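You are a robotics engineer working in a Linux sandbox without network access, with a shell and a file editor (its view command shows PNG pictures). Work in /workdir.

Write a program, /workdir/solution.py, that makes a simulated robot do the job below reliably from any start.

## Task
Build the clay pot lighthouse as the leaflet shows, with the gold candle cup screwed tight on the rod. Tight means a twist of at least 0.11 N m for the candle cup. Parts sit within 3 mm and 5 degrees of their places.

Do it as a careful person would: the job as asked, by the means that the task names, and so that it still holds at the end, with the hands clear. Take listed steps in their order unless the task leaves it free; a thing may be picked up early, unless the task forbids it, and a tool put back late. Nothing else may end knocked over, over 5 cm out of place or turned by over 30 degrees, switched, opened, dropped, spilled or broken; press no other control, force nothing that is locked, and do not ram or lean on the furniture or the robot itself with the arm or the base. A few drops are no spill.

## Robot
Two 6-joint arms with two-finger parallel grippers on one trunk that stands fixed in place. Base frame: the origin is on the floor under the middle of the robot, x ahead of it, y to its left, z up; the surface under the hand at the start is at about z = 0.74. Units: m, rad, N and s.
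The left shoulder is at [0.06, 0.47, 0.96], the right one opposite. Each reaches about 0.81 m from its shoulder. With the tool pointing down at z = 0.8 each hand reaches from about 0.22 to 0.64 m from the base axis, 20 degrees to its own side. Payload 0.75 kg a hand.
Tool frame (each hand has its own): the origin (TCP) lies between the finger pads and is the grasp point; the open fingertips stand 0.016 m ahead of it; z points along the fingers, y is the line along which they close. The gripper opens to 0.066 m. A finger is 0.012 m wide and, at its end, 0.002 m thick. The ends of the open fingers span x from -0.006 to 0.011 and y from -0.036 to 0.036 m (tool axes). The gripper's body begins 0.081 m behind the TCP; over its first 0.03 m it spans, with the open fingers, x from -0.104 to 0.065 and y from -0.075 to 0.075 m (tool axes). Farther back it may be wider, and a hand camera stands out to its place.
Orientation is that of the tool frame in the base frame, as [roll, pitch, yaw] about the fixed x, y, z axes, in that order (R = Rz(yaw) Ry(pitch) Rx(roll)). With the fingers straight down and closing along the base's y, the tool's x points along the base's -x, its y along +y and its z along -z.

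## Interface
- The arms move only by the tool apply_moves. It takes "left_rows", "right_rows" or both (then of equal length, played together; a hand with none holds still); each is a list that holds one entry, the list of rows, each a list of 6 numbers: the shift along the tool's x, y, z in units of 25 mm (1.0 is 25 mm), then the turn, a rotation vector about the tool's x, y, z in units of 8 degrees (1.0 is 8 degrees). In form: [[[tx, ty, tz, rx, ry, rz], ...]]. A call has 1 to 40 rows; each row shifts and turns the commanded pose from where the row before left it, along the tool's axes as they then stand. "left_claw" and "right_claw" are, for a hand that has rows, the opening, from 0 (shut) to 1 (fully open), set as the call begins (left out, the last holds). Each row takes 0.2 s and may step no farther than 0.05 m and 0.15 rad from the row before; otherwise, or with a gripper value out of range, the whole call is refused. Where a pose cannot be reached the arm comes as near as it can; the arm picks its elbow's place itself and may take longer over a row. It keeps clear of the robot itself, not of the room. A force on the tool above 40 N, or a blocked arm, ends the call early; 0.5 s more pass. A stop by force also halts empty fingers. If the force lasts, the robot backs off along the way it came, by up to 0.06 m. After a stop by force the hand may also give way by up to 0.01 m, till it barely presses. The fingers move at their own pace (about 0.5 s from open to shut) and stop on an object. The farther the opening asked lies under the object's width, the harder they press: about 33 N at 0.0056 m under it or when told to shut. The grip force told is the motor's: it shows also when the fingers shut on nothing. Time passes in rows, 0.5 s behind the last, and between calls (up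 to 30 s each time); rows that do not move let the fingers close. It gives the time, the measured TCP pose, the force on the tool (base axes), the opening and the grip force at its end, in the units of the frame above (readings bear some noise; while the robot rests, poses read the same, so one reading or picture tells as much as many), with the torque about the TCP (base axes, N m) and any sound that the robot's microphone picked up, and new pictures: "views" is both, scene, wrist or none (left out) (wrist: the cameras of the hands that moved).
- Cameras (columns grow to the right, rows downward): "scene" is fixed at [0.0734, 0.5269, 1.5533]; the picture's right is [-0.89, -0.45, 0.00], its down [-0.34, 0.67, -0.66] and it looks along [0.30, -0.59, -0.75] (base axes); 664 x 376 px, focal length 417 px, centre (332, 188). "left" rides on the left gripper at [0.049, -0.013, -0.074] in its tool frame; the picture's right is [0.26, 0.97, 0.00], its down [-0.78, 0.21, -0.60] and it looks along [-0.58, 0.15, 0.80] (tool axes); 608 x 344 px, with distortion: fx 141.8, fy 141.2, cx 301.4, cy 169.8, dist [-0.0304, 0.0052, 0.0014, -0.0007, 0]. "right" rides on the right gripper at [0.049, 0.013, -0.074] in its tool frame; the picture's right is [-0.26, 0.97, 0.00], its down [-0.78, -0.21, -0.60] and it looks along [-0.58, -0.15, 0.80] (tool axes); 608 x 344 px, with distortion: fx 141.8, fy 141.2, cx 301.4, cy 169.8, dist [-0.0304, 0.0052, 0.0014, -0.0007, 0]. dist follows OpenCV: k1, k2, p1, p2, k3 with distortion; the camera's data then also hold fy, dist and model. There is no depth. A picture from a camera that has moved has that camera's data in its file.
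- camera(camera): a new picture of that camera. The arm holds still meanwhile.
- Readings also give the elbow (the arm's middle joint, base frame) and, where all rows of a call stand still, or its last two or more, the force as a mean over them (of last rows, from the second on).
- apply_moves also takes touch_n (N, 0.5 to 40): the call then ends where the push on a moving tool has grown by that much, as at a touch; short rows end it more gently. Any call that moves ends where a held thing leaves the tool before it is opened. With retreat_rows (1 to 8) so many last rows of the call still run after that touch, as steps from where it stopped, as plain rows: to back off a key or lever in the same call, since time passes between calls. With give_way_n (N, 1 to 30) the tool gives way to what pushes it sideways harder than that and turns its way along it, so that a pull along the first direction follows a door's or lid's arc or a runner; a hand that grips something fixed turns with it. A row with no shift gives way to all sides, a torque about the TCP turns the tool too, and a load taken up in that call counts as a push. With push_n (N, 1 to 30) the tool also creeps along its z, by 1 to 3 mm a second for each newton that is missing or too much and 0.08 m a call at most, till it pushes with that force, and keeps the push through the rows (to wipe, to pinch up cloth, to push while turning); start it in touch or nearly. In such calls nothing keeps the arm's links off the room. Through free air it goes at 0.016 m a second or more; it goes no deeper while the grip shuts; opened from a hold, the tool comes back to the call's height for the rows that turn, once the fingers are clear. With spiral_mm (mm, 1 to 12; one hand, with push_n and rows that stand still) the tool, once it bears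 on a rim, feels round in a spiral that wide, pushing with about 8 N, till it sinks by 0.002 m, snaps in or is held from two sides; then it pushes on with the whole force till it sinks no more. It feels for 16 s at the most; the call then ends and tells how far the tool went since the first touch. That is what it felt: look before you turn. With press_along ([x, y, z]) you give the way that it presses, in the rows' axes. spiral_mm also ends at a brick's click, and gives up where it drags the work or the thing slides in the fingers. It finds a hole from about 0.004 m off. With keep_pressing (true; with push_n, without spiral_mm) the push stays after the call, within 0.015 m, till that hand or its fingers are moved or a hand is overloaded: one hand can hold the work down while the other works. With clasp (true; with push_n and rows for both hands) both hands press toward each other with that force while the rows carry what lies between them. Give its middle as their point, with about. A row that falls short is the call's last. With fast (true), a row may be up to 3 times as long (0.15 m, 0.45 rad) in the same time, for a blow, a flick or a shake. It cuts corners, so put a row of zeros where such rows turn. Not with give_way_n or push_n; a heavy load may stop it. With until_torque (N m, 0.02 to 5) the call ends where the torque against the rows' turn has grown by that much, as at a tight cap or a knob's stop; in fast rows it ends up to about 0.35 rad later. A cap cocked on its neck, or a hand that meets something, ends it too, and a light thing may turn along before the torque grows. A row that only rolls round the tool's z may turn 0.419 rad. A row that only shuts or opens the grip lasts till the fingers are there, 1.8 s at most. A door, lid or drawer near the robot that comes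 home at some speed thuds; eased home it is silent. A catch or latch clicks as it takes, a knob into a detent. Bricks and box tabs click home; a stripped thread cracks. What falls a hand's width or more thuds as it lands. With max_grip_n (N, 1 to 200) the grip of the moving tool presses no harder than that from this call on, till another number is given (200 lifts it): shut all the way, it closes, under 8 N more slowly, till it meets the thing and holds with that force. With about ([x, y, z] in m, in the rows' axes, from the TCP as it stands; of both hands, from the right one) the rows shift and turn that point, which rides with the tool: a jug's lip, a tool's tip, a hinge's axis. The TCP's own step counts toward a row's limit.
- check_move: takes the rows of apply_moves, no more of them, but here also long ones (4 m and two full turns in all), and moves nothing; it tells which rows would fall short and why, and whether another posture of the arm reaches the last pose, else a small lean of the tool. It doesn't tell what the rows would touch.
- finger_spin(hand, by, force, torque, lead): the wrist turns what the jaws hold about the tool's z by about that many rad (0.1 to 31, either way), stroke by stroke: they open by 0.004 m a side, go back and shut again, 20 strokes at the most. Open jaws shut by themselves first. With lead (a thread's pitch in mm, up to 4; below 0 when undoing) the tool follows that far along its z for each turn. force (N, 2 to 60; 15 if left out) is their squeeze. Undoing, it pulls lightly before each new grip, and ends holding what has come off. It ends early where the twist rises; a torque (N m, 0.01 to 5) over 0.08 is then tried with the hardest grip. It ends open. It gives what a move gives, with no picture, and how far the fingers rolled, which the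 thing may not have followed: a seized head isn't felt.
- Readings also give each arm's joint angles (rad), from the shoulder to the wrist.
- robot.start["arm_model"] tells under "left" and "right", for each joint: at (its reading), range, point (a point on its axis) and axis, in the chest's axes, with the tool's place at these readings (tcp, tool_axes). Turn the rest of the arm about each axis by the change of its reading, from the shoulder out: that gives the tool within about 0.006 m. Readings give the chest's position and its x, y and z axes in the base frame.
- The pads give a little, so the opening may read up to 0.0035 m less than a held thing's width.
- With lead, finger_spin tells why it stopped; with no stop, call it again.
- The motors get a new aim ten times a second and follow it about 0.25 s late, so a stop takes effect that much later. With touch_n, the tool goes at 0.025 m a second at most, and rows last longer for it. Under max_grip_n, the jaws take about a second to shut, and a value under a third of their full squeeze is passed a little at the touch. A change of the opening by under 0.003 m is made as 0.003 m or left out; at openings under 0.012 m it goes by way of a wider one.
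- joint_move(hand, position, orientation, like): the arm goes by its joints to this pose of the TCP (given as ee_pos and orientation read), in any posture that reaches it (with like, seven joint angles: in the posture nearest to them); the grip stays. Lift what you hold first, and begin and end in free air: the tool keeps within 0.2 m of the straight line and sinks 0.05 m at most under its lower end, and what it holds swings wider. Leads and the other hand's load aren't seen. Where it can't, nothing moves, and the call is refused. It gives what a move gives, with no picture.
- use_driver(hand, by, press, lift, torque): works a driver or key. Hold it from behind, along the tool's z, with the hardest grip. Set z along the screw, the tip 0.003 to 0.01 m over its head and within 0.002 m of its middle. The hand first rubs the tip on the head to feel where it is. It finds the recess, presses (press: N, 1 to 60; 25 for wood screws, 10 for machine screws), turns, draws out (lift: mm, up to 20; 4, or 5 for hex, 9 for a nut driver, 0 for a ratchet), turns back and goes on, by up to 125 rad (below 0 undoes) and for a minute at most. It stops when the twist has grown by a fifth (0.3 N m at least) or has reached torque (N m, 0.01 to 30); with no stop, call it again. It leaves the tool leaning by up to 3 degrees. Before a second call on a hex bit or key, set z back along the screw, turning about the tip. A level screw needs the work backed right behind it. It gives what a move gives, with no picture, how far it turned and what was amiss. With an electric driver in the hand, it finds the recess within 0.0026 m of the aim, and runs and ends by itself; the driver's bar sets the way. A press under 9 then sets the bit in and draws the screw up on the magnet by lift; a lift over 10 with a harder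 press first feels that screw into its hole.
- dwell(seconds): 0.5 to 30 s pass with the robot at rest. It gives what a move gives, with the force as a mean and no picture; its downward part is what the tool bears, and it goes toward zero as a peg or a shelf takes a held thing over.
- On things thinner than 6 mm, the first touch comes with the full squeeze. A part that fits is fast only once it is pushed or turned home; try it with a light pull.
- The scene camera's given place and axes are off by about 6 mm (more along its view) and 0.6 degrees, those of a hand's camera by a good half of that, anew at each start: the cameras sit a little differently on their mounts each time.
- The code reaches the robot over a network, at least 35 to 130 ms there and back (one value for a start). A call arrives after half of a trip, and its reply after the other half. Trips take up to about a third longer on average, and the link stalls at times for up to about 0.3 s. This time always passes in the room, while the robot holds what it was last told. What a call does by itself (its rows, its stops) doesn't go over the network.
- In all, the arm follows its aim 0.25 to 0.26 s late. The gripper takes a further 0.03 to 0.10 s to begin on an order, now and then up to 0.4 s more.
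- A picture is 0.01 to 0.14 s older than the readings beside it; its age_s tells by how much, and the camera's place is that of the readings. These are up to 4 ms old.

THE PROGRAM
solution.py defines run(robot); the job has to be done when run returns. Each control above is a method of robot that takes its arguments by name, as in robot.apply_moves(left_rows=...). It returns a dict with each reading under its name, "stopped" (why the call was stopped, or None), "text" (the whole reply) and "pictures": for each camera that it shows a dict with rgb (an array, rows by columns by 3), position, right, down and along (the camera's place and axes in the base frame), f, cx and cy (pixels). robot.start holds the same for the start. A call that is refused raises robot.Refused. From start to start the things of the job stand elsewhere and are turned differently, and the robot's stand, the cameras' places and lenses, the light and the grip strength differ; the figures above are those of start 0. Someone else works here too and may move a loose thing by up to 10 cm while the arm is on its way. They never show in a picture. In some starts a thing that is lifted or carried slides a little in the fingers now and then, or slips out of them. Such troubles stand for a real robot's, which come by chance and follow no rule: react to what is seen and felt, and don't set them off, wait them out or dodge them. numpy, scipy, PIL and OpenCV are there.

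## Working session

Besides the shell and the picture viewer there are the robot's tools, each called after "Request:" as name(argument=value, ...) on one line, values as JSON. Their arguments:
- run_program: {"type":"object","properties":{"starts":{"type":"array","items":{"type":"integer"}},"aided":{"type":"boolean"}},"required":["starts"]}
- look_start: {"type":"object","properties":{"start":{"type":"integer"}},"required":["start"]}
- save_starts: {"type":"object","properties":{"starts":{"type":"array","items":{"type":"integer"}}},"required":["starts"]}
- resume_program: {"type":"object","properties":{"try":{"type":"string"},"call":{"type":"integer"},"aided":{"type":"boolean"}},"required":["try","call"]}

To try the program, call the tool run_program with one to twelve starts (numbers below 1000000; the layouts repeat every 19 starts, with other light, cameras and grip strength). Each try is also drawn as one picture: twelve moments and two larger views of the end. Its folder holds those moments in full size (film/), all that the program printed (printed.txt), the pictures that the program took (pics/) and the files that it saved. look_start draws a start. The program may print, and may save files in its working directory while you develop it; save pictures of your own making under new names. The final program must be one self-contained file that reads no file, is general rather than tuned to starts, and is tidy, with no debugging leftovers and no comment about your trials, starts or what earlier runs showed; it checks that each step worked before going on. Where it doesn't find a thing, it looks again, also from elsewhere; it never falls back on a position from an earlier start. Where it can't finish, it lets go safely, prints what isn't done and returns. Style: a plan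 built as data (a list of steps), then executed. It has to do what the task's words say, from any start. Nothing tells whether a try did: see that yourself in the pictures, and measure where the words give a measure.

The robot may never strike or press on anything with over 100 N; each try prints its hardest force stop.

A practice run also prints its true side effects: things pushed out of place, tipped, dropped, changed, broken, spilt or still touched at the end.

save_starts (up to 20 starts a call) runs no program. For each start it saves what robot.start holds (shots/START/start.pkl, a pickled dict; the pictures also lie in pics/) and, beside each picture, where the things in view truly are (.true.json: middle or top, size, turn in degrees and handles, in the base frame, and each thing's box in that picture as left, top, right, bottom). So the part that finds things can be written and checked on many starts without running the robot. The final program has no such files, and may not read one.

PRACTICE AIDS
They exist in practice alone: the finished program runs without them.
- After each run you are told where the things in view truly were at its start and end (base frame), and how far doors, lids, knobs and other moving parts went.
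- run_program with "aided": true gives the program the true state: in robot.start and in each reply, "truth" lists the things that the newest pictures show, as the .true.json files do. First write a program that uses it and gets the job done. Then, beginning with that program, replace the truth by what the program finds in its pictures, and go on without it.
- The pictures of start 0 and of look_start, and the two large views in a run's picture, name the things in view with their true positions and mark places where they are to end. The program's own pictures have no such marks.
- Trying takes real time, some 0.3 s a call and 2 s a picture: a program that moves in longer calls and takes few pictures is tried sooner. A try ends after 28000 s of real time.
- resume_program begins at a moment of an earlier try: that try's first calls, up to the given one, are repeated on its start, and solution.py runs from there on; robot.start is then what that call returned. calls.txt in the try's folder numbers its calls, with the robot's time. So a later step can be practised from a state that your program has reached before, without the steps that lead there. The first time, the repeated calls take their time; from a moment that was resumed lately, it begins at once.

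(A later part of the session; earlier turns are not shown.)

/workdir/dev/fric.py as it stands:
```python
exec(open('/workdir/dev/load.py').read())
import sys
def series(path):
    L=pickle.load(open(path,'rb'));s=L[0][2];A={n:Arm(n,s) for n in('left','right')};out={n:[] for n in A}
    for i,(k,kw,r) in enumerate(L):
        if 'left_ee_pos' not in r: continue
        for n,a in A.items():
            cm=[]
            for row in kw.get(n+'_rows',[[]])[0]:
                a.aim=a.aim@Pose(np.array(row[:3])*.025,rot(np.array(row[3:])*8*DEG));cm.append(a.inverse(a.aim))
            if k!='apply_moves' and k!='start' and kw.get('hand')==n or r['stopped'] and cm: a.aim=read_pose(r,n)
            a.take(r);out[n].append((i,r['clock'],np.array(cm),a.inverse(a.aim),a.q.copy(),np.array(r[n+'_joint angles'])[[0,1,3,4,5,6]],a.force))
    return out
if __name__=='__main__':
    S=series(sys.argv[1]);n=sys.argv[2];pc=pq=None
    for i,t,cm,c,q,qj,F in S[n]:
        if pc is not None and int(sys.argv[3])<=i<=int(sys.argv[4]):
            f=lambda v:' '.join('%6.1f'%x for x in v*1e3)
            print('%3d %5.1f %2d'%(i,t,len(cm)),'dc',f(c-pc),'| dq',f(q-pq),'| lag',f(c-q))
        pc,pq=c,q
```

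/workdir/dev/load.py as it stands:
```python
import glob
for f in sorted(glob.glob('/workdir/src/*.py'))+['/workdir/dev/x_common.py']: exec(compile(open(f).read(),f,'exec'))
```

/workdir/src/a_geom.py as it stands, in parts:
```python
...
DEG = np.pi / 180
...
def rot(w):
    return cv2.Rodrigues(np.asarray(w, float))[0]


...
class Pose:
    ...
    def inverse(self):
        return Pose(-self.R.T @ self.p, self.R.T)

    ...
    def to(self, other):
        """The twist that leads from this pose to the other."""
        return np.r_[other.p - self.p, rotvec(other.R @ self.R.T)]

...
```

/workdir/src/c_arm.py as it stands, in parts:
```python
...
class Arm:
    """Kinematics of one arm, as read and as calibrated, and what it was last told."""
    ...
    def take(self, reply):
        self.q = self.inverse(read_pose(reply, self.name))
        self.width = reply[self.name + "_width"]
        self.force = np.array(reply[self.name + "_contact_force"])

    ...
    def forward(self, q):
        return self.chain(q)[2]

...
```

Request:
run_program(starts=[2], aided=true)

```text
start 2: the program ran to its end; ended at 403 s after 172 calls; force stops 0; side effects: none; picture: runs/010_start2/film.png
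truly, at the start (base frame, m): lighthouse base middle [0.425, -0.042, 0.83], turned -91.0 degrees; large red pot middle [0.504, 0.202, 0.777], turned 145.0 degrees; medium white pot middle [0.358, -0.183, 0.773], turned -37.0 degrees; small blue pot middle [0.308, -0.061, 0.769], turned 45.0 degrees; gallery saucer middle [0.47, -0.197, 0.755], turned 23.0 degrees; battery candle middle [0.532, -0.391, 0.756], turned 174.0 degrees; lantern tube middle [0.391, 0.116, 0.779], turned 28.0 degrees; lighthouse roof middle [0.414, -0.384, 0.761], turned -23.0 degrees; candle cup middle [0.402, 0.251, 0.751], turned -112.0 degrees; lighthouse project board middle [0.505, -0.043, 0.744], turned -91.0 degrees; lighthouse leaflet middle [0.678, -0.046, 0.882], turned -91.0 degrees
truly, at the end (base frame, m): lighthouse base middle [0.47, 0.019, 0.83], turned -88.0 degrees; large red pot middle [0.504, 0.202, 0.777], turned 145.0 degrees; medium white pot middle [0.358, -0.183, 0.773], turned -37.0 degrees; small blue pot middle [0.308, -0.061, 0.769], turned 45.0 degrees; gallery saucer middle [0.47, -0.197, 0.755], turned 23.0 degrees; battery candle middle [0.532, -0.391, 0.756], turned 174.0 degrees; lantern tube middle [0.391, 0.116, 0.779], turned 28.0 degrees; lighthouse roof middle [0.414, -0.384, 0.761], turned -23.0 degrees; candle cup middle [0.402, 0.251, 0.751], turned -112.0 degrees; lighthouse project board middle [0.505, -0.043, 0.744], turned -91.0 degrees; lighthouse leaflet middle [0.678, -0.046, 0.882], turned -91.0 degrees
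|    9.3    3.1   14.0    4.8  -23.5   -9.8
  -0.2   58.9 -136.2   -6.7   65.4    9.9 |    9.8    3.6    7.8   -0.6  -13.7   -9.0
  -1.4   50.8 -137.4   -8.8   70.7    5.6 |    9.7    2.4   12.6   -0.5  -18.2   -5.8
D same way
   2.6   80.1 -141.3   -3.5   75.0   14.9 |    7.2    4.7   -2.5  -10.1   10.6  -10.9
   2.6   83.3 -145.5   -3.5   76.0   11.8 |    7.7    4.9   -3.0  -10.0   10.6   -7.8
   2.6   84.7 -154.9   -3.5   83.9   11.7 |    7.2    4.6   -1.2   -9.9   10.5   -7.5
   3.6   83.2 -145.1   -4.5   79.6   14.9 |    6.9    4.8   -3.0  -12.8   13.7   -9.9
   1.2   81.3 -147.7    0.5   78.3   10.8 |    7.7    5.0   -1.2   -5.6   10.7   -7.9
   4.5   85.2 -157.7   -4.5   84.1   13.8 |    7.6    5.8   -0.5   -9.8    8.3   -7.7
   2.8   83.1 -160.0   -3.5   79.7   14.0 |    8.8    5.6    1.2   -4.9    0.8   -9.7
   4.9   91.8 -169.5   -6.6   89.4   13.5 |    7.7    5.6   -1.0  -11.8    7.4   -7.2
  look 148 r  bas+0.85/4 red+1.00/1 blu+0.94/1 sau+0.99/3 whi+0.94/15
  look 156 r  bas+0.86/6 red+1.00/1 tub+1.00/2 sau+1.00/18
  shut err mm [ 3.767  3.402 10.165] deg [ 0.789 -0.268 -0.551] F [-3.  -4.7  4.3] w 0.0053 calls 158
  lift 4 err mm [ 1.953  2.915 -0.071] deg [ 0.547 -0.417  0.257] F [ 7.9  8.  -2.4] w 0.0053 calls 159
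  lift 8 err mm [4.499 5.953 0.166] deg [ 0.876 -0.838  0.001] F [ 3.3  2.7 -5.7] w 0.005 calls 160
  lift 12 err mm [ 6.06   7.748 -3.644] deg [ 1.357 -1.141  0.567] F [-4.3 -3.7 -6.9] w 0.0053 calls 161
  lift 16 err mm [ 6.909  8.224 -4.18 ] deg [ 1.683 -1.585 -0.32 ] F [-1.1 -0.3 -7. ] w 0.0053 calls 162
  lift 20 err mm [ 7.311 10.173 -3.503] deg [ 2.197 -1.417  0.17 ] F [-1.4 -2.  -9. ] w 0.0053 calls 163
  lift 24 err mm [ 7.493 10.097 -5.302] deg [ 2.144 -1.487 -0.2  ] F [ 3.1  4.5 -7.9] w 0.0053 calls 164
  lift 28 err mm [ 8.263 10.437 -7.674] deg [ 2.081 -2.143  0.752] F [ -0.4  -0.5 -10.2] w 0.0053 calls 165
  truth base [0.415, -0.053, 0.837] 1 [0.755, 0.919] est [424.991 -42.507 748.687] [0.001 0.    1.   ]
  moved err mm [-42.508 -56.092  -5.146] deg [ 2.229 -1.799  0.843] F [-10.8 -13.4  -5.1] w 0.0053 calls 167
  truth base [0.467, 0.014, 0.835] 1 [0.753, 0.918] est [424.991 -42.507 748.687] [0.001 0.    1.   ]
  set err mm [-46.109 -61.468   1.742] deg [ 0.585 -0.385 -0.158] F [ -9.9 -13.4   9.2] w 0.0056 calls 169
  open err mm [-45.713 -61.36    1.756] deg [ 0.715 -0.499 -0.153] F [4.2 5.4 0.5] w 0.0502 calls 170
  truth base [0.47, 0.019, 0.83] 0 [0.749, 0.91] est [424.991 -42.507 748.687] [0.001 0.    1.   ]
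```

```bash
cd /workdir; cut -c1-200 runs/010_start2/printed.txt | head -100
```

```text
  look 5 l  cup+0.81/4 tub+1.00/6 bas+0.97/2
  look 5 r  can+0.88/1 roo+1.00/0 sau+1.00/0 whi+0.84/4 bas+0.80/7 blu+0.97/1 red+1.00/1 tub+1.00/5
A hold
   7.5   14.1  -18.3   -7.4    3.5    7.0
   7.3   12.5  -15.0   -7.4    1.8    6.6
   7.1   12.2  -14.6   -7.3    2.7    6.5
B ramps
   4.2   -0.1   10.6  -11.1  -11.5    5.7 |   -0.4    0.1   -3.1   -8.2   -5.3   -0.2
   4.3    1.1   13.7  -11.1  -13.8    5.9 |   -0.7    0.0   -4.7   -9.1   -3.5   -0.3
   4.9    2.6   12.5  -11.3  -12.1    6.7 |   -0.9    0.2   -5.2  -10.0   -1.7   -0.4
   4.2    3.5   12.8  -11.2  -12.3    6.3 |   -0.8   -0.1   -5.8  -10.5   -0.8   -0.5
   4.5    4.0   15.4  -11.3  -15.3    6.6 |   -0.9   -0.0   -6.8  -10.5   -0.8   -0.6
   4.3    4.7   14.0  -11.3  -14.8    6.7 |   -0.7   -0.0   -6.8  -10.5   -0.9   -0.8
   4.2    6.4   12.5  -11.4  -12.9    6.7 |   -0.7   -0.1   -7.3  -11.4    0.9   -0.9
   4.6    8.6   11.7  -11.5  -12.4    7.4 |   -0.8    0.0   -8.3  -12.3    2.7   -1.0
   4.7    9.5    5.8  -11.7   -9.4    7.8 |   -0.1    0.4   -6.9  -11.4    0.9   -1.1
   4.0    9.2    9.0  -11.0  -12.2    5.1 |   -0.3    0.1   -7.7  -11.5    0.9    0.8
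   4.3    7.3   10.7  -11.2  -13.9    5.5 |   -0.4    0.2   -7.1  -10.6   -0.9    0.7
   3.9    8.8    8.0  -11.2  -10.8    5.3 |   -0.3   -0.0   -7.2  -11.5    0.9    0.6

   3.7   -0.5  -12.0  -10.3   -7.5    4.9 |    3.7    2.1    4.7    1.3  -21.8    0.2
   3.9    0.9  -15.0  -10.4   -5.9    5.4 |    4.0    2.4    4.9    1.3  -21.8    0.0
   3.9    3.0  -15.7  -10.5   -7.3    5.6 |    4.4    2.6    4.0    1.3  -21.8   -0.1
   3.6    4.4  -17.4  -10.4   -7.0    5.4 |    4.8    2.6    3.8    1.3  -21.8   -0.2
   3.5    7.5  -23.0  -10.5   -2.4    5.7 |    5.2    2.8    3.8    0.3  -20.0   -0.3
   3.9    8.6  -25.7  -10.7   -2.9    6.2 |    5.8    3.3    4.1    1.2  -21.8   -0.4
   3.4   10.9  -25.2  -10.6   -3.6    5.9 |    5.9    3.1    2.7    0.3  -20.1   -0.5
   3.6   12.3  -30.1  -10.8   -2.2    6.3 |    6.7    3.5    3.5    1.2  -21.8   -0.6
   3.7   13.0  -26.0  -10.8   -7.1    6.4 |    6.6    3.5    1.9    1.2  -21.9   -0.7
   3.1   16.1  -28.9  -10.8   -5.2    6.1 |    6.9    3.4    1.1    0.3  -20.1   -0.9
   3.3   17.9  -32.7  -10.9   -5.2    6.5 |    7.7    3.9    1.4    1.1  -21.9   -1.0
   3.5   20.8  -34.0  -11.0   -4.8    6.9 |    7.8    4.1    0.2    0.2  -20.1   -1.1

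C dither
   1.3   27.0  -38.5   -7.4    1.4    1.9 |    7.7    3.3   -1.9   -1.4  -12.0    0.6
   4.0   25.4  -44.0  -11.0    1.8    7.4 |    8.5    4.7    0.9   -0.2  -19.0   -1.7
   0.4   26.4  -40.3  -10.5   -3.9    1.6 |    9.5    3.1   -0.7   -0.5  -20.4    0.1
   0.5   23.9  -34.2  -10.1   -2.7    4.6 |    8.0    2.4   -1.5   -1.8  -15.5   -2.7
   3.0   26.8  -44.3   -9.8   -0.8    8.9 |    9.1    4.6    0.3    1.5  -19.6   -4.4
   3.5   21.1  -35.0  -11.1   -4.9    7.9 |    7.9    4.1    0.5    0.7  -20.8   -2.8
   3.9   30.0  -45.6  -12.7    1.5   11.3 |    9.0    4.6   -1.1   -2.3  -16.9   -5.2
   1.9   28.7  -42.9  -12.6    3.5    2.3 |    8.6    3.2   -1.4   -5.5  -15.0    1.5
D same way
   6.5   44.0  -39.5  -11.0    3.3    9.8 |    6.5    5.2  -11.0  -11.3    3.2   -1.7
   6.3   50.8  -45.8   -8.5    9.7   15.7 |    6.3    5.5  -12.9  -11.1   11.1   -7.7
   6.3   48.9  -45.8   -8.7    9.5   16.2 |    6.5    5.6  -11.8  -10.1    9.3   -8.0
   6.6   47.4  -38.5  -10.8    3.7   16.9 |    6.1    5.1  -13.3  -11.9    8.5   -8.4
   5.0   50.0  -45.7   -8.2   11.5   14.4 |    6.4    4.9  -12.5  -11.7   12.1   -7.7
   7.8   42.9  -35.2  -10.7    5.1   16.3 |    4.9    5.3  -11.9  -12.0    8.5   -6.5
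   6.1   50.0  -45.0  -12.9    9.7   13.6 |    6.7    4.7  -12.7  -15.3    8.9   -5.1
   6.1   50.0  -43.7  -10.1   10.3   14.3 |    6.1    4.9  -13.2  -13.6   12.0   -6.3
A hold
   3.2   73.0 -115.5   -5.9   48.6    5.1
   3.1   72.7 -114.9   -5.9   48.3    5.0
   2.7   71.3 -113.3   -5.9   48.2    4.6
B ramps
   3.1   51.6  -84.3   -8.6   29.5    9.1 |    7.1    3.8   -3.7   -6.4   -6.7   -6.0
   1.8   49.5  -81.6   -6.6   27.0    8.2 |    7.4    3.6   -3.3   -3.7   -7.5   -6.2
   1.5   51.2  -86.4   -6.6   30.1    8.1 |    7.8    3.6   -2.8   -3.7   -7.5   -6.4
   1.4   48.7  -84.8   -6.6   29.0    8.2 |    7.8    3.6   -1.9   -2.8   -9.3   -6.5
   0.8   47.3  -89.9   -6.6   31.5    7.9 |    8.5    3.6    0.4   -0.9  -12.8   -6.7
   0.8   46.2  -81.1   -6.6   23.8    7.9 |    8.5    3.6   -1.6   -0.9  -12.8   -6.8
   1.3   46.0  -77.7   -6.6   22.6    8.6 |    8.1    3.7   -2.5   -1.8  -11.0   -7.0
   0.8   45.1  -84.6   -6.6   28.4    8.5 |    8.5    3.6    0.1   -0.9  -12.8   -7.1
   1.3   44.1  -78.8   -6.5   25.6    9.0 |    8.0    3.6   -1.1   -1.8  -11.0   -7.2
   0.8   45.4  -81.1   -6.5   26.6    8.7 |    8.3    3.5   -1.1   -1.8  -11.0   -7.4
   0.8   44.6  -75.5   -6.5   23.9    8.9 |    7.9    3.2   -2.3   -2.7   -9.2   -7.5
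   0.7   43.8  -73.0   -6.7   24.3    2.0 |    7.5    2.9   -2.7   -3.7   -7.5   -0.7

  -0.3   50.3 -111.7   -6.6   50.4    6.5 |    8.6    2.9    5.2   -0.9  -12.9   -6.0
   0.7   53.9 -114.9   -7.6   52.9    7.7 |    8.6    3.3    4.2   -3.2  -10.7   -6.2
   0.4   49.4 -107.3   -7.6   45.8    7.5 |    8.9    3.3    4.4   -1.3  -14.2   -6.3
  -0.5   47.7  -99.1   -6.6   44.4    6.8 |    8.0    2.5    3.0   -2.8   -9.3   -6.5
  -0.4   46.7 -103.3   -6.6   47.6    7.1 |    8.3    2.7    4.8   -1.8  -11.0   -6.7
  -0.8   47.5 -112.2   -5.6   52.6    7.1 |    9.1    3.1    7.0    0.5  -13.2   -6.8
  -1.1   45.6 -104.8   -5.6   50.2    6.9 |    8.5    2.6    5.9   -0.9  -10.6   -7.0
  -1.7   47.6 -110.2   -4.6   52.6    6.6 |    9.2    2.8    6.4    0.4  -11.0   -7.2
  -1.8   46.0 -111.3   -4.6   53.3    6.7 |    9.5    2.9    7.6    1.4  -12.7   -7.3
  -1.8   46.9 -116.6   -4.6   57.7    7.0 |    9.7    3.1    8.7    1.4  -12.7   -7.4
  -1.7   47.0 -116.3   -4.6   59.3    7.3 |    9.5    2.9    8.6    0.4  -11.0   -7.6
  -1.8   47.9 -116.1   -4.6   58.1    7.3 |    9.8    3.0    7.9    0.4  -11.0   -7.7

C dither
  -2.2   48.0 -128.9   -6.7   66.9    8.9 |    9.0    2.0   11.6    0.3  -15.5   -9.9
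  -1.6   53.4 -137.2   -8.7   69.9    7.8 |   10.0    2.4   11.1   -1.4  -16.4   -8.1
  -2.3   54.4 -137.9   -6.4   67.4    9.2 |   10.7    2.8   10.9    1.5  -17.3  -10.1
   0.8   60.7 -138.6   -8.3   69.5   11.9 |    9.3    3.5    7.4   -4.0  -11.2   -9.9
   0.5   48.0 -114.3   -8.4   54.1   10.5 |    8.7    3.0    7.3   -2.1  -14.7   -9.2
  -0.6   43.2 -128.3   -6.4   61.9   10.2 |    9.3    3.1   14.0    4.8  -23.5   -9.8
  -0.2   58.9 -136.2   -6.7   65.4    9.9 |    9.8    3.6    7.8   -0.6  -13.7   -9.0
  -1.4   50.8 -137.4   -8.8   70.7    5.6 |    9.7    2.4   12.6   -0.5  -18.2   -5.8
D same way
   2.6   80.1 -141.3   -3.5   75.0   14.9 |    7.2    4.7   -2.5  -10.1   10.6  -10.9
   2.6   83.3 -145.5   -3.5   76.0   11.8 |    7.7    4.9   -3.0  -10.0   10.6   -7.8
   2.6   84.7 -154.9   -3.5   83.9   11.7 |    7.2    4.6   -1.2   -9.9   10.5   -7.5
   3.6   83.2 -145.1   -4.5   79.6   14.9 |    6.9    4.8   -3.0  -12.8   13.7   -9.9
   1.2   81.3 -147.7    0.5   78.3   10.8 |    7.7    5.0   -1.2   -5.6   10.7   -7.9
   4.5   85.2 -157.7   -4.5   84.1   13.8 |    7.6    5.8   -0.5   -9.8    8.3   -7.7
   2.8   83.1 -160.0   -3.5   79.7   14.0 |    8.8    5.6    1.2   -4.9    0.8   -9.7
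   4.9   91.8 -169.5   -6.6   89.4   13.5 |    7.7    5.6   -1.0  -11.8    7.4   -7.2
```

```bash
cd /workdir; sed -i 's/a.aim=a.aim@Pose(np.array(row\[:3\])/row=np.round(row,2);a.aim=a.aim@Pose(np.array(row[:3])/' dev/fric.py; python3 - <<'E'
import sys;sys.argv=['']
__name__='x';exec(open('/workdir/dev/fric.py').read())
S=series('runs/010_start2/log.pkl');a=Arm('right',pickle.load(open('shots/0/start.pkl','rb')))
f=lambda v:' '.join('%6.1f'%x for x in v*1e3)
for i,t,cm,c,q,qj,F in S['right']:
    if 5<i<147 and (len(cm)>8 or i%2): print('%3d %2d'%(i,len(cm)),'lag',f(c-q),'| ',f(c-qj),'|',f(a.forward(q).to(a.forward(c))[:3]))
E
```

```text
  6 12 lag    7.4   16.4  -21.7   -6.3    2.7    0.6 |     6.9   16.4  -23.1   -5.5    2.2    0.6 |    2.4    4.6   -1.9
  7  5 lag    7.3   15.9  -21.8   -6.8    7.3    2.8 |     6.9   14.4  -20.1   -5.5    6.2    2.6 |    1.7    4.1   -1.8
  9  5 lag    6.9   14.1  -18.1   -6.6    6.4    2.3 |     6.9   12.4  -18.1   -5.5    6.2    2.6 |    1.2    3.6   -2.0
 11  1 lag    5.3   -4.5  -17.2  -11.0    5.4    0.9 |     4.9   -5.3  -16.4  -10.0    4.7    1.9 |    2.0    2.1    8.1
 13  1 lag    4.9   -3.8   -4.3   -9.7   -1.2    0.0 |     5.1   -4.0   -4.9   -9.9   -1.2    1.8 |    0.6    1.3    3.6
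 15  1 lag    5.4   -0.4    3.2   -9.7   -7.1    0.4 |     5.3   -2.5    6.4   -9.9   -8.9    1.7 |    0.0    1.3   -0.6
 17  1 lag    5.4    0.5    7.9   -9.7   -7.8    0.5 |     5.5   -0.8   10.2   -9.8   -9.5    1.6 |   -0.8    0.9   -2.7
 19  1 lag    5.1    0.7   10.8   -9.6  -12.8    0.1 |     5.7    1.1    8.8   -9.8  -11.0    1.5 |   -0.5    0.9   -3.5
 21  1 lag    5.0    2.6    8.3   -9.6  -10.2    0.3 |     5.9    3.2    6.0   -9.7   -9.3    1.4 |   -0.5    0.8   -3.9
 23  1 lag    5.8    5.3   10.4   -9.8  -11.1    1.2 |     6.1    5.5   10.0   -9.6  -11.5    1.3 |   -1.0    1.0   -6.1
 25  1 lag    5.6    6.8   13.5   -9.7  -14.6    1.0 |     6.3    7.0   12.6   -9.6  -12.6    1.2 |   -1.1    0.9   -7.8
 27  1 lag    5.4    9.4   10.8   -9.7  -12.6    1.0 |     6.5    9.6    9.0   -9.5  -12.6    1.1 |   -1.0    0.9   -8.4
 29  1 lag    6.1   12.6    4.4  -10.0   -9.3    2.0 |     6.7   12.5    4.0   -9.4  -10.5    1.0 |   -0.5    1.5   -8.2
 31  1 lag    6.0   10.6    9.3   -9.4  -14.2   -0.3 |     4.9    9.5    9.8   -9.4  -13.3    0.9 |   -0.7    1.4   -8.5
 33  1 lag    5.2  -11.8  -25.6   -8.9    9.1   -1.7 |     4.8  -12.9  -24.0   -9.0    8.8    0.7 |    2.9    2.9   14.9
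 35  8 lag    5.6   -6.7   -8.3   -9.0   -8.4   -0.7 |     5.0   -6.7   -8.0   -9.0   -9.4    0.6 |    2.4    2.8    6.9
 37  8 lag    5.7   -1.2  -11.3   -8.0   -8.0   -0.8 |     5.2   -1.2  -13.3   -8.9   -8.5    0.6 |    2.8    3.4    4.8
 39  8 lag    5.9    6.4  -22.5   -7.8   -1.3   -1.3 |     5.3    6.3  -21.9   -8.9   -1.5    0.5 |    3.8    4.1    4.2
 41  8 lag    6.3   12.6  -35.1   -7.8    4.1   -1.8 |     5.5   14.0  -36.6   -6.9    5.6    0.5 |    5.3    5.1    4.8
 43  8 lag    6.6   21.3  -47.6   -7.9    7.9   -1.3 |     5.7   19.8  -46.7   -6.8    6.8    0.5 |    7.1    6.3    4.0
 45  8 lag    6.6   27.9  -59.1   -8.0   12.8   -1.0 |     5.9   27.7  -57.9   -6.8   12.1    0.4 |    8.6    7.1    4.0
 47  8 lag    6.4   35.3  -68.6   -8.0   15.0   -1.0 |     6.0   34.7  -68.4   -6.8   14.5    0.4 |   10.1    7.8    3.0
 49  8 lag    6.9   43.2  -83.9   -8.3   22.3   -0.2 |     6.2   42.9  -83.0   -6.7   21.0    0.4 |   11.9    9.0    3.4
 51  8 lag    6.7   50.5  -95.2   -8.4   26.3   -0.1 |     6.4   49.2  -93.0   -8.7   23.7    0.3 |   13.6    9.9    2.9
 53  8 lag    6.4   58.0 -100.8   -8.3   26.5   -0.4 |     6.6   57.6 -100.1   -8.7   25.4    0.3 |   14.7   10.3    0.7
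 55  8 lag    7.0   66.2 -112.8   -8.5   30.2    0.4 |     6.7   66.1 -112.5   -8.6   30.2    0.3 |   16.4   11.5   -0.1
 56 40 lag    6.8   80.4 -115.9   -4.3   38.3   -0.3 |     7.5   80.5 -117.7   -5.3   40.2    1.2 |   14.5   11.2   -7.0
 57  1 lag    5.1   75.3 -122.2   -5.5   38.5   -2.7 |     5.9   74.5 -121.9   -6.5   38.3   -1.1 |   16.5   10.9   -2.0
 58 40 lag    9.3   80.4 -125.4   -6.2   40.7    3.3 |     9.4   78.6 -125.0   -5.0   39.2    1.9 |   15.6   13.1   -3.7
 59  1 lag    7.6   73.4 -127.1   -7.5   38.2    0.8 |     7.8   72.7 -128.5   -6.3   39.5   -0.4 |   17.0   12.5    0.9
 60 40 lag    6.7   80.7 -121.3   -6.1   38.4    0.1 |     5.8   80.1 -120.9   -5.2   38.8    0.6 |   15.6   11.5   -5.4
 61  1 lag    4.7   75.2 -124.9   -7.3   33.4   -2.8 |     4.2   74.2 -124.3   -6.4   32.9   -1.7 |   17.9   11.1   -0.8
 62 40 lag    6.2   77.7 -113.1   -1.1   35.1    2.5 |     7.7   77.9 -116.8   -1.6   35.8    4.9 |   14.1   11.4   -6.5
 63  1 lag    5.6   72.7 -118.5   -8.5   34.4    1.5 |     6.2   71.9 -120.0   -9.9   33.9    4.6 |   16.2   10.6   -1.8
 64 40 lag    9.4   82.8 -126.4   -8.3   40.5    9.8 |     9.4   82.8 -127.3   -6.6   40.0    9.7 |   15.9   12.6   -4.9
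 65  1 lag    8.0   77.6 -131.2  -10.0   38.4    7.7 |     8.3   77.0 -130.9   -9.4   36.3    8.4 |   17.8   12.4   -0.2
 66 40 lag    9.6   78.0 -119.2  -10.8   40.3    9.3 |     9.9   78.1 -118.5  -11.5   39.6   10.0 |   14.6   11.8   -4.7
 67  1 lag    8.0   71.6 -121.3   -9.2   33.7    6.8 |     8.3   72.2 -121.9   -8.9   33.8    7.7 |   16.6   12.2    0.0
 68 40 lag   12.2   84.9 -127.9  -11.6   43.9   16.7 |    12.0   84.7 -128.9  -12.2   44.5   17.5 |   15.3   13.6   -5.6
 69  1 lag   10.8   79.8 -130.9  -12.9   39.9   14.4 |    10.4   78.7 -130.1  -13.5   36.6   15.2 |   17.2   13.4   -1.5
 70 40 lag    9.2   85.9 -127.3   -7.5   47.6    6.8 |    10.0   85.4 -128.3   -9.5   47.1    9.9 |   14.8   12.4   -6.5
 71  1 lag    8.3   80.1 -131.2  -11.3   43.2    5.9 |     8.4   79.5 -131.7  -10.9   43.4    7.6 |   17.0   12.2   -1.7
 72 13 lag   11.8   91.5 -122.1   -5.1   37.2   13.8 |    11.7   90.7 -121.7   -2.8   35.0   13.8 |   14.6   14.2  -10.8
 73 13 lag   10.2   94.3 -123.4    2.2   38.3   19.2 |    10.3   94.2 -124.1    2.7   36.7   17.6 |   14.3   14.7  -12.1
 74 13 lag    9.6   88.5 -117.0    5.4   31.5   20.1 |     9.3   86.9 -115.1    5.5   29.8   20.3 |   14.4   15.0  -10.5
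 75 13 lag    8.7   83.4 -105.0    6.6   20.4   21.2 |     8.3   83.1 -104.8    8.5   20.2   22.0 |   14.0   14.4  -11.3
 76 13 lag    6.7   81.8 -106.3   10.8   22.1   20.6 |     6.9   81.3 -107.0    9.6   23.7   22.4 |   14.2   14.2   -9.9
 77 13 lag    8.6   71.7  -91.1   11.8    9.8   22.4 |     7.6   70.7  -91.0   12.8   10.3   22.6 |   12.9   14.8   -8.8
 78 13 lag    5.4   75.7  -96.3   14.5    9.0   19.0 |     5.3   74.7  -96.5   12.8    9.8   21.9 |   14.7   14.2   -9.1
 79 13 lag    3.2   71.9  -89.8   23.9    4.2   18.1 |     4.2   72.3  -89.4   24.2    3.1   18.2 |   14.0   14.4   -9.0
 81  5 lag   -0.2  131.6 -240.3   28.2   81.9   18.3 |     0.3  130.7 -239.7   28.0   80.6   18.8 |   16.1   14.8   -2.4
 83  5 lag   -0.7  129.9 -238.1   28.2   81.5   17.7 |     0.3  130.7 -237.7   28.0   80.6   18.8 |   16.0   14.4   -2.1
 85  1 lag   -2.7  161.2 -292.2   27.0   98.4   24.6 |    -3.4  161.7 -295.1   26.0   99.2   24.6 |   17.0   13.0   -4.9
 87  1 lag   -1.5  139.8 -247.8   24.5   79.3   23.9 |    -1.0  141.5 -250.5   25.5   80.0   24.0 |   15.8   12.7   -5.5
 89  1 lag   -1.0  125.3 -223.9   24.3   68.0   23.3 |    -0.6  126.7 -229.0   25.1   69.3   22.7 |   15.4   12.8   -4.1
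 91  1 lag   -0.5  117.2 -213.2   24.0   63.5   21.0 |    -0.3  116.7 -213.0   24.8   63.3   21.8 |   15.5   13.1   -2.5
 93  1 lag    0.2  107.5 -195.4   23.9   55.4   21.0 |     0.1  108.0 -197.7   24.6   57.7   20.9 |   14.8   13.2   -2.2
 95  1 lag    0.2  101.5 -191.4   25.7   54.4   20.7 |     0.5  101.0 -191.8   25.4   54.8   20.2 |   14.8   13.7    0.1
 97  1 lag   -1.0   98.6 -188.7   27.6   52.5   19.1 |    -1.1   97.4 -187.5   25.3   50.2   19.5 |   15.5   13.8    1.0
 99  1 lag   -1.3   92.7 -188.2   27.5   52.0   18.3 |    -0.7   92.8 -189.2   27.2   51.5   20.9 |   16.2   14.0    4.2
101  1 lag   -0.4   89.7 -172.7   27.4   41.4   18.4 |    -0.3   89.0 -173.7   27.1   43.7   20.4 |   15.8   14.3    1.4
103  1 lag   -0.1   86.4 -171.0   27.4   43.1   18.3 |     0.1   88.0 -173.6   27.0   44.6   19.9 |   15.6   14.4    2.8
105  1 lag   -0.2   85.6 -165.4   27.3   40.2   17.7 |     0.4   85.6 -166.7   26.9   42.1   19.4 |   15.5   14.3    1.6
107  1 lag   -2.5  162.1 -304.3   29.0  109.7   14.6 |    -2.3  162.5 -307.6   29.2  110.9   15.2 |   15.9   13.0   -2.0
109  8 lag   -2.9  136.4 -253.5   28.6   82.5   17.3 |    -2.9  137.9 -259.3   28.6   85.3   18.3 |   15.7   12.7   -2.0
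111  8 lag   -2.0  124.2 -244.7   28.3   80.9   17.3 |    -2.5  124.2 -244.9   28.2   81.6   19.0 |   15.9   13.3    2.7
113  8 lag   -2.0  113.4 -228.5   28.1   75.5   16.4 |    -2.1  114.5 -229.7   27.9   76.1   18.0 |   15.5   13.1    4.2
115  8 lag   -1.6  105.4 -214.5   27.9   69.5   16.0 |    -1.7  105.5 -214.6   27.7   69.1   17.2 |   15.2   13.3    4.7
117  8 lag   -1.5   96.8 -207.9   27.7   67.6   15.4 |    -1.3   99.2 -213.1   27.5   69.9   16.4 |   15.4   13.4    7.7
119  8 lag   -0.6   97.7 -210.4   26.6   72.2   15.8 |    -1.0   93.3 -205.3   27.3   69.0   15.7 |   15.5   13.8    8.1
121  8 lag   -1.5   89.5 -190.8   27.5   61.8   14.3 |    -0.6   90.4 -193.6   27.2   61.2   15.1 |   15.0   13.2    6.9
123  8 lag   -1.4   87.8 -200.8   28.4   68.5   14.1 |    -0.2   88.5 -201.7   27.1   69.2   14.6 |   16.0   14.0   10.9
125  8 lag   -2.0   86.5 -196.1   29.3   67.1   13.1 |    -1.8   85.3 -195.3   29.0   65.0   14.1 |   16.0   13.9   10.3
127  8 lag   -1.6   84.6 -200.3   29.2   71.1   13.1 |    -1.4   84.8 -199.2   28.9   70.3   14.6 |   16.6   14.4   12.6
129  8 lag   -1.3   84.7 -197.8   29.2   70.6   12.9 |    -1.0   82.9 -195.2   28.9   69.3   14.1 |   16.6   14.7   11.9
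130 39 lag   -2.5   98.8 -235.6   27.6   90.0   19.1 |    -1.7   99.5 -238.8   27.4   90.9   21.1 |   16.2   13.4   14.9
131 39 lag   -0.5  101.1 -237.8   25.4   89.9   19.9 |    -0.7  102.0 -238.7   25.3   90.2   20.6 |   16.7   14.4   14.3
132 39 lag   -0.7   97.4 -226.0   27.8   79.9   21.3 |    -0.5   97.1 -227.8   27.3   80.6   20.3 |   17.1   14.9   13.1
133 39 lag    2.6  108.3 -236.4   26.0   87.3   25.0 |     3.2  108.5 -237.0   25.4   87.5   24.7 |   15.7   15.7    9.7
134 39 lag    2.8   88.5 -195.8   25.7   62.5   21.5 |     3.4   87.7 -196.8   25.2   62.1   22.2 |   14.8   15.4    9.0
135 39 lag    1.7   86.4 -214.5   27.9   72.3   21.1 |     1.4   88.0 -218.1   27.4   74.9   21.2 |   15.3   15.4   15.4
136 39 lag    2.8   97.8 -213.9   27.4   71.0   20.7 |     3.1   97.7 -214.7   27.2   71.4   22.1 |   15.3   16.3    9.1
137 39 lag    2.7   88.3 -209.9   25.3   72.7   19.0 |     1.7   88.3 -210.8   25.2   74.0   20.2 |   15.0   15.5   13.3
138 13 lag    8.1  123.6 -224.1   24.8   77.2   28.1 |     8.4  125.7 -228.3   25.5   80.9   28.4 |   13.6   18.0   -2.4
139 13 lag    9.4  122.4 -217.6   19.1   68.0   24.2 |     8.7  121.7 -216.9   19.7   66.6   24.6 |   14.7   18.1   -3.5
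140 13 lag   10.8  125.6 -229.4   13.4   72.5   23.9 |    10.9  126.0 -232.5   14.1   74.0   25.2 |   15.1   17.9   -2.2
141 13 lag   13.0  118.9 -206.6    6.5   56.2   27.0 |    13.1  118.0 -205.6    6.1   53.8   26.0 |   15.6   18.2   -4.8
142 13 lag   12.2  117.5 -208.3    5.6   49.3   22.4 |    11.9  119.3 -212.6    5.2   51.4   22.8 |   17.4   18.5   -3.5
143 13 lag   16.6  121.3 -216.6   -4.8   49.6   24.7 |    16.7  120.5 -214.9   -5.2   48.5   24.8 |   18.3   19.2   -3.4
144 13 lag   16.0  127.2 -234.1   -9.9   48.2   24.2 |    16.7  126.7 -234.5   -9.3   49.8   25.0 |   20.8   19.3   -1.8
145 13 lag   19.5  129.6 -229.7  -18.8   46.4   23.3 |    18.6  129.3 -230.2  -19.1   45.7   23.1 |   19.9   19.1   -4.5
146 15 lag   33.0   37.6    9.6   -0.6 -116.3   38.6 |    34.4   36.6   10.2   -0.2 -116.6   41.2 |   17.5   15.3  -13.1
```

```bash
cd /workdir; cat > dev/quant.py <<'E'
exec(open('/workdir/dev/load.py').read())
def ser(L,n,qt,qr):
    a=Arm(n,L[0][2]);out=[]
    for i,(k,kw,r) in enumerate(L):
        if 'left_ee_pos' not in r: continue
        rows=kw.get(n+'_rows',[[]])[0]
        for row in rows:
            t=np.array(row[:3])*.025;w=np.array(row[3:])*8*DEG
            if qt: t=np.round(t/qt)*qt
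            if qr: w=np.round(w/qr)*qr
            a.aim=a.aim@Pose(t,rot(w))
        a.take(r);out.append((i,len(rows),a.forward(a.q).to(a.aim),a.inverse(a.aim)-a.q))
    return out
L=pickle.load(open('/workdir/runs/010_start2/log.pkl','rb'))
for qt,qr in [(0,0),(1e-4,0),(1.25e-4,0),(1e-4,1e-3),(1e-4,1e-4),(1e-4,5e-4),(1e-4,2e-4),(1e-4,.005*8*DEG),(1e-4,.01*8*DEG),(1e-4,.01*DEG),(1e-4,.1*DEG)]:
    S=ser(L,'right',qt,qr);g=lambda lo,hi:np.array([s[2] for s in S if lo<=s[0]<=hi])*1e3
    print(qt,round(qr,5));
    for lo,hi in((24,32),(50,55),(72,79),(138,145)): print('   ',g(lo,hi).mean(0).round(1),g(lo,hi).std(0).round(2))
E
python3 dev/quant.py
```

```text
0 0
    [ -0.6   0.   -7.1 -11.1   0.3  -0.3] [0.28 0.17 0.64 0.62 1.18 0.73]
    [  6.9   3.6   1.8   0.7 -21.   -0.8] [0.68 0.34 1.07 0.46 0.89 0.19]
    [  6.2   5.1 -12.4 -12.1   9.2  -6.4] [0.52 0.3  0.75 1.52 2.67 2.06]
    [ 7.6  5.1 -1.4 -9.4  9.1 -8.6] [0.53 0.44 1.33 2.58 3.57 1.27]
0.0001 0
    [ -0.5  -1.   -6.6 -11.1   0.3  -0.3] [0.29 0.15 0.61 0.62 1.18 0.73]
    [ -0.   -0.2   7.4   0.7 -21.   -0.8] [0.2  0.17 0.71 0.46 0.89 0.19]
    [ -1.3   0.6  -7.1 -12.1   9.2  -6.4] [0.6  0.4  0.97 1.52 2.67 2.06]
    [-1.3  0.5 -5.5 -9.4  9.1 -8.6] [0.43 0.23 1.31 2.58 3.57 1.27]
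0.000125 0
    [ -1.4   0.6  -6.1 -11.1   0.3  -0.3] [0.19 0.23 0.58 0.62 1.18 0.73]
    [ 13.9   9.6   4.2   0.7 -21.   -0.8] [1.37 0.78 0.99 0.46 0.89 0.19]
    [ 14.   12.2  -8.5 -12.1   9.2  -6.4] [0.49 0.31 0.9  1.52 2.67 2.06]
    [13.3 11.6  1.  -9.4  9.1 -8.6] [0.53 0.26 0.9  2.58 3.57 1.27]
0.0001 0.001
    [ -0.5  -1.   -6.9 -11.    1.5   1. ] [0.28 0.15 0.61 0.6  1.19 0.94]
    [ -0.   -0.2   7.1   1.4 -19.6   2.8] [0.2  0.17 0.71 0.45 0.89 0.  ]
    [ -1.3   0.7  -7.4 -36.4  33.3  11.5] [0.61 0.46 0.99 4.45 2.17 2.82]
    [ -1.5   0.3  -5.8 -62.   60.6  23.7] [0.37 0.24 1.26 2.64 3.52 2.91]
0.0001 0.0001
    [ -0.5  -1.   -6.5 -10.3   0.5  -0.1] [0.28 0.15 0.61 0.58 1.2  0.75]
    [ -0.   -0.2   7.4   1.9 -20.5   1.8] [0.2  0.17 0.71 0.45 0.89 0.  ]
    [ -1.3   0.6  -7.  -10.4   9.   -3.9] [0.6  0.4  0.97 1.43 2.49 2.06]
    [-1.2  0.5 -5.4 -7.8  6.9 -2.1] [0.43 0.24 1.31 2.61 3.84 1.31]
0.0001 0.0005
    [ -0.7  -0.8  -6.7 -11.    0.7   2.6] [0.28 0.15 0.61 0.6  1.19 0.94]
    [ -0.2  -0.1   7.3   1.3 -20.4   4.9] [0.2  0.16 0.71 0.45 0.89 0.  ]
    [ -1.5   0.6  -7.1 -20.    7.3   0.5] [0.59 0.45 0.98 4.16 2.42 2.76]
    [ -1.4   0.3  -5.6 -19.9   3.9  12.4] [0.43 0.24 1.31 2.79 3.69 2.52]
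0.0001 0.0002
    [-0.6 -0.9 -6.6 -9.9  1.2 -1.6] [0.28 0.15 0.61 0.57 1.22 0.6 ]
    [ -0.1  -0.2   7.4   2.5 -19.7  -0.2] [0.2  0.17 0.71 0.45 0.89 0.  ]
    [-1.3  0.6 -7.1 -9.4  9.8 -6.4] [0.6  0.4  0.97 1.52 2.44 2.11]
    [-1.3  0.6 -5.4 -6.4  8.  -7.4] [0.44 0.23 1.31 2.76 3.7  1.26]
0.0001 0.0007
    [ -0.8  -0.7  -6.8 -10.3   1.2   2.7] [0.28 0.15 0.61 0.6  1.19 0.94]
    [ -0.3   0.    7.2   1.8 -20.    4.6] [0.2  0.17 0.71 0.45 0.89 0.  ]
    [ -1.8   0.7  -7.3 -21.4  28.6  -9.4] [0.65 0.44 0.97 4.28 7.53 6.69]
    [ -2.3   0.4  -5.6 -26.7  52.4 -13. ] [0.37 0.22 1.28 2.54 5.59 2.33]
0.0001 0.0014
    [ -0.7  -0.5  -6.6 -11.6   1.8   6.3] [0.28 0.15 0.61 0.61 1.19 0.94]
    [ -0.2   0.2   7.4   1.  -19.2   9. ] [0.2  0.16 0.71 0.46 0.89 0.  ]
    [ -1.1   1.9  -7.   12.9   4.8 -10.9] [ 0.59  0.27  0.93 10.83  3.89  4.98]
    [ -0.2   2.6  -5.4  22.3 -31.7  -9.4] [ 0.6   0.27  1.3   6.8  16.98  2.61]
0.0001 0.00017
    [ -0.6  -1.   -6.6 -10.1   0.9  -1.2] [0.28 0.15 0.61 0.57 1.21 0.64]
    [ -0.1  -0.2   7.4   2.1 -20.1   0.4] [0.2  0.17 0.71 0.45 0.89 0.  ]
    [-1.3  0.6 -7.1 -9.1  8.5 -4. ] [0.59 0.39 0.97 1.28 2.61 2.05]
    [-1.2  0.6 -5.4 -7.1  5.7 -3. ] [0.44 0.24 1.31 2.56 3.71 1.24]
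0.0001 0.00175
    [ -1.   -0.4  -6.5 -13.7  -0.4  10.1] [0.29 0.16 0.6  0.61 1.19 0.94]
    [ -0.5   0.3   7.5  -0.5 -21.   11.9] [0.2  0.16 0.71 0.46 0.89 0.01]
    [ -1.    1.4  -7.2  -0.8   3.5 -27.3] [ 0.52  0.31  0.99  3.39 15.58 16.87]
    [  0.2   1.8  -5.7  35.4 -34.5 -48.2] [ 0.65  0.26  1.35  5.53 20.28  2.13]
```

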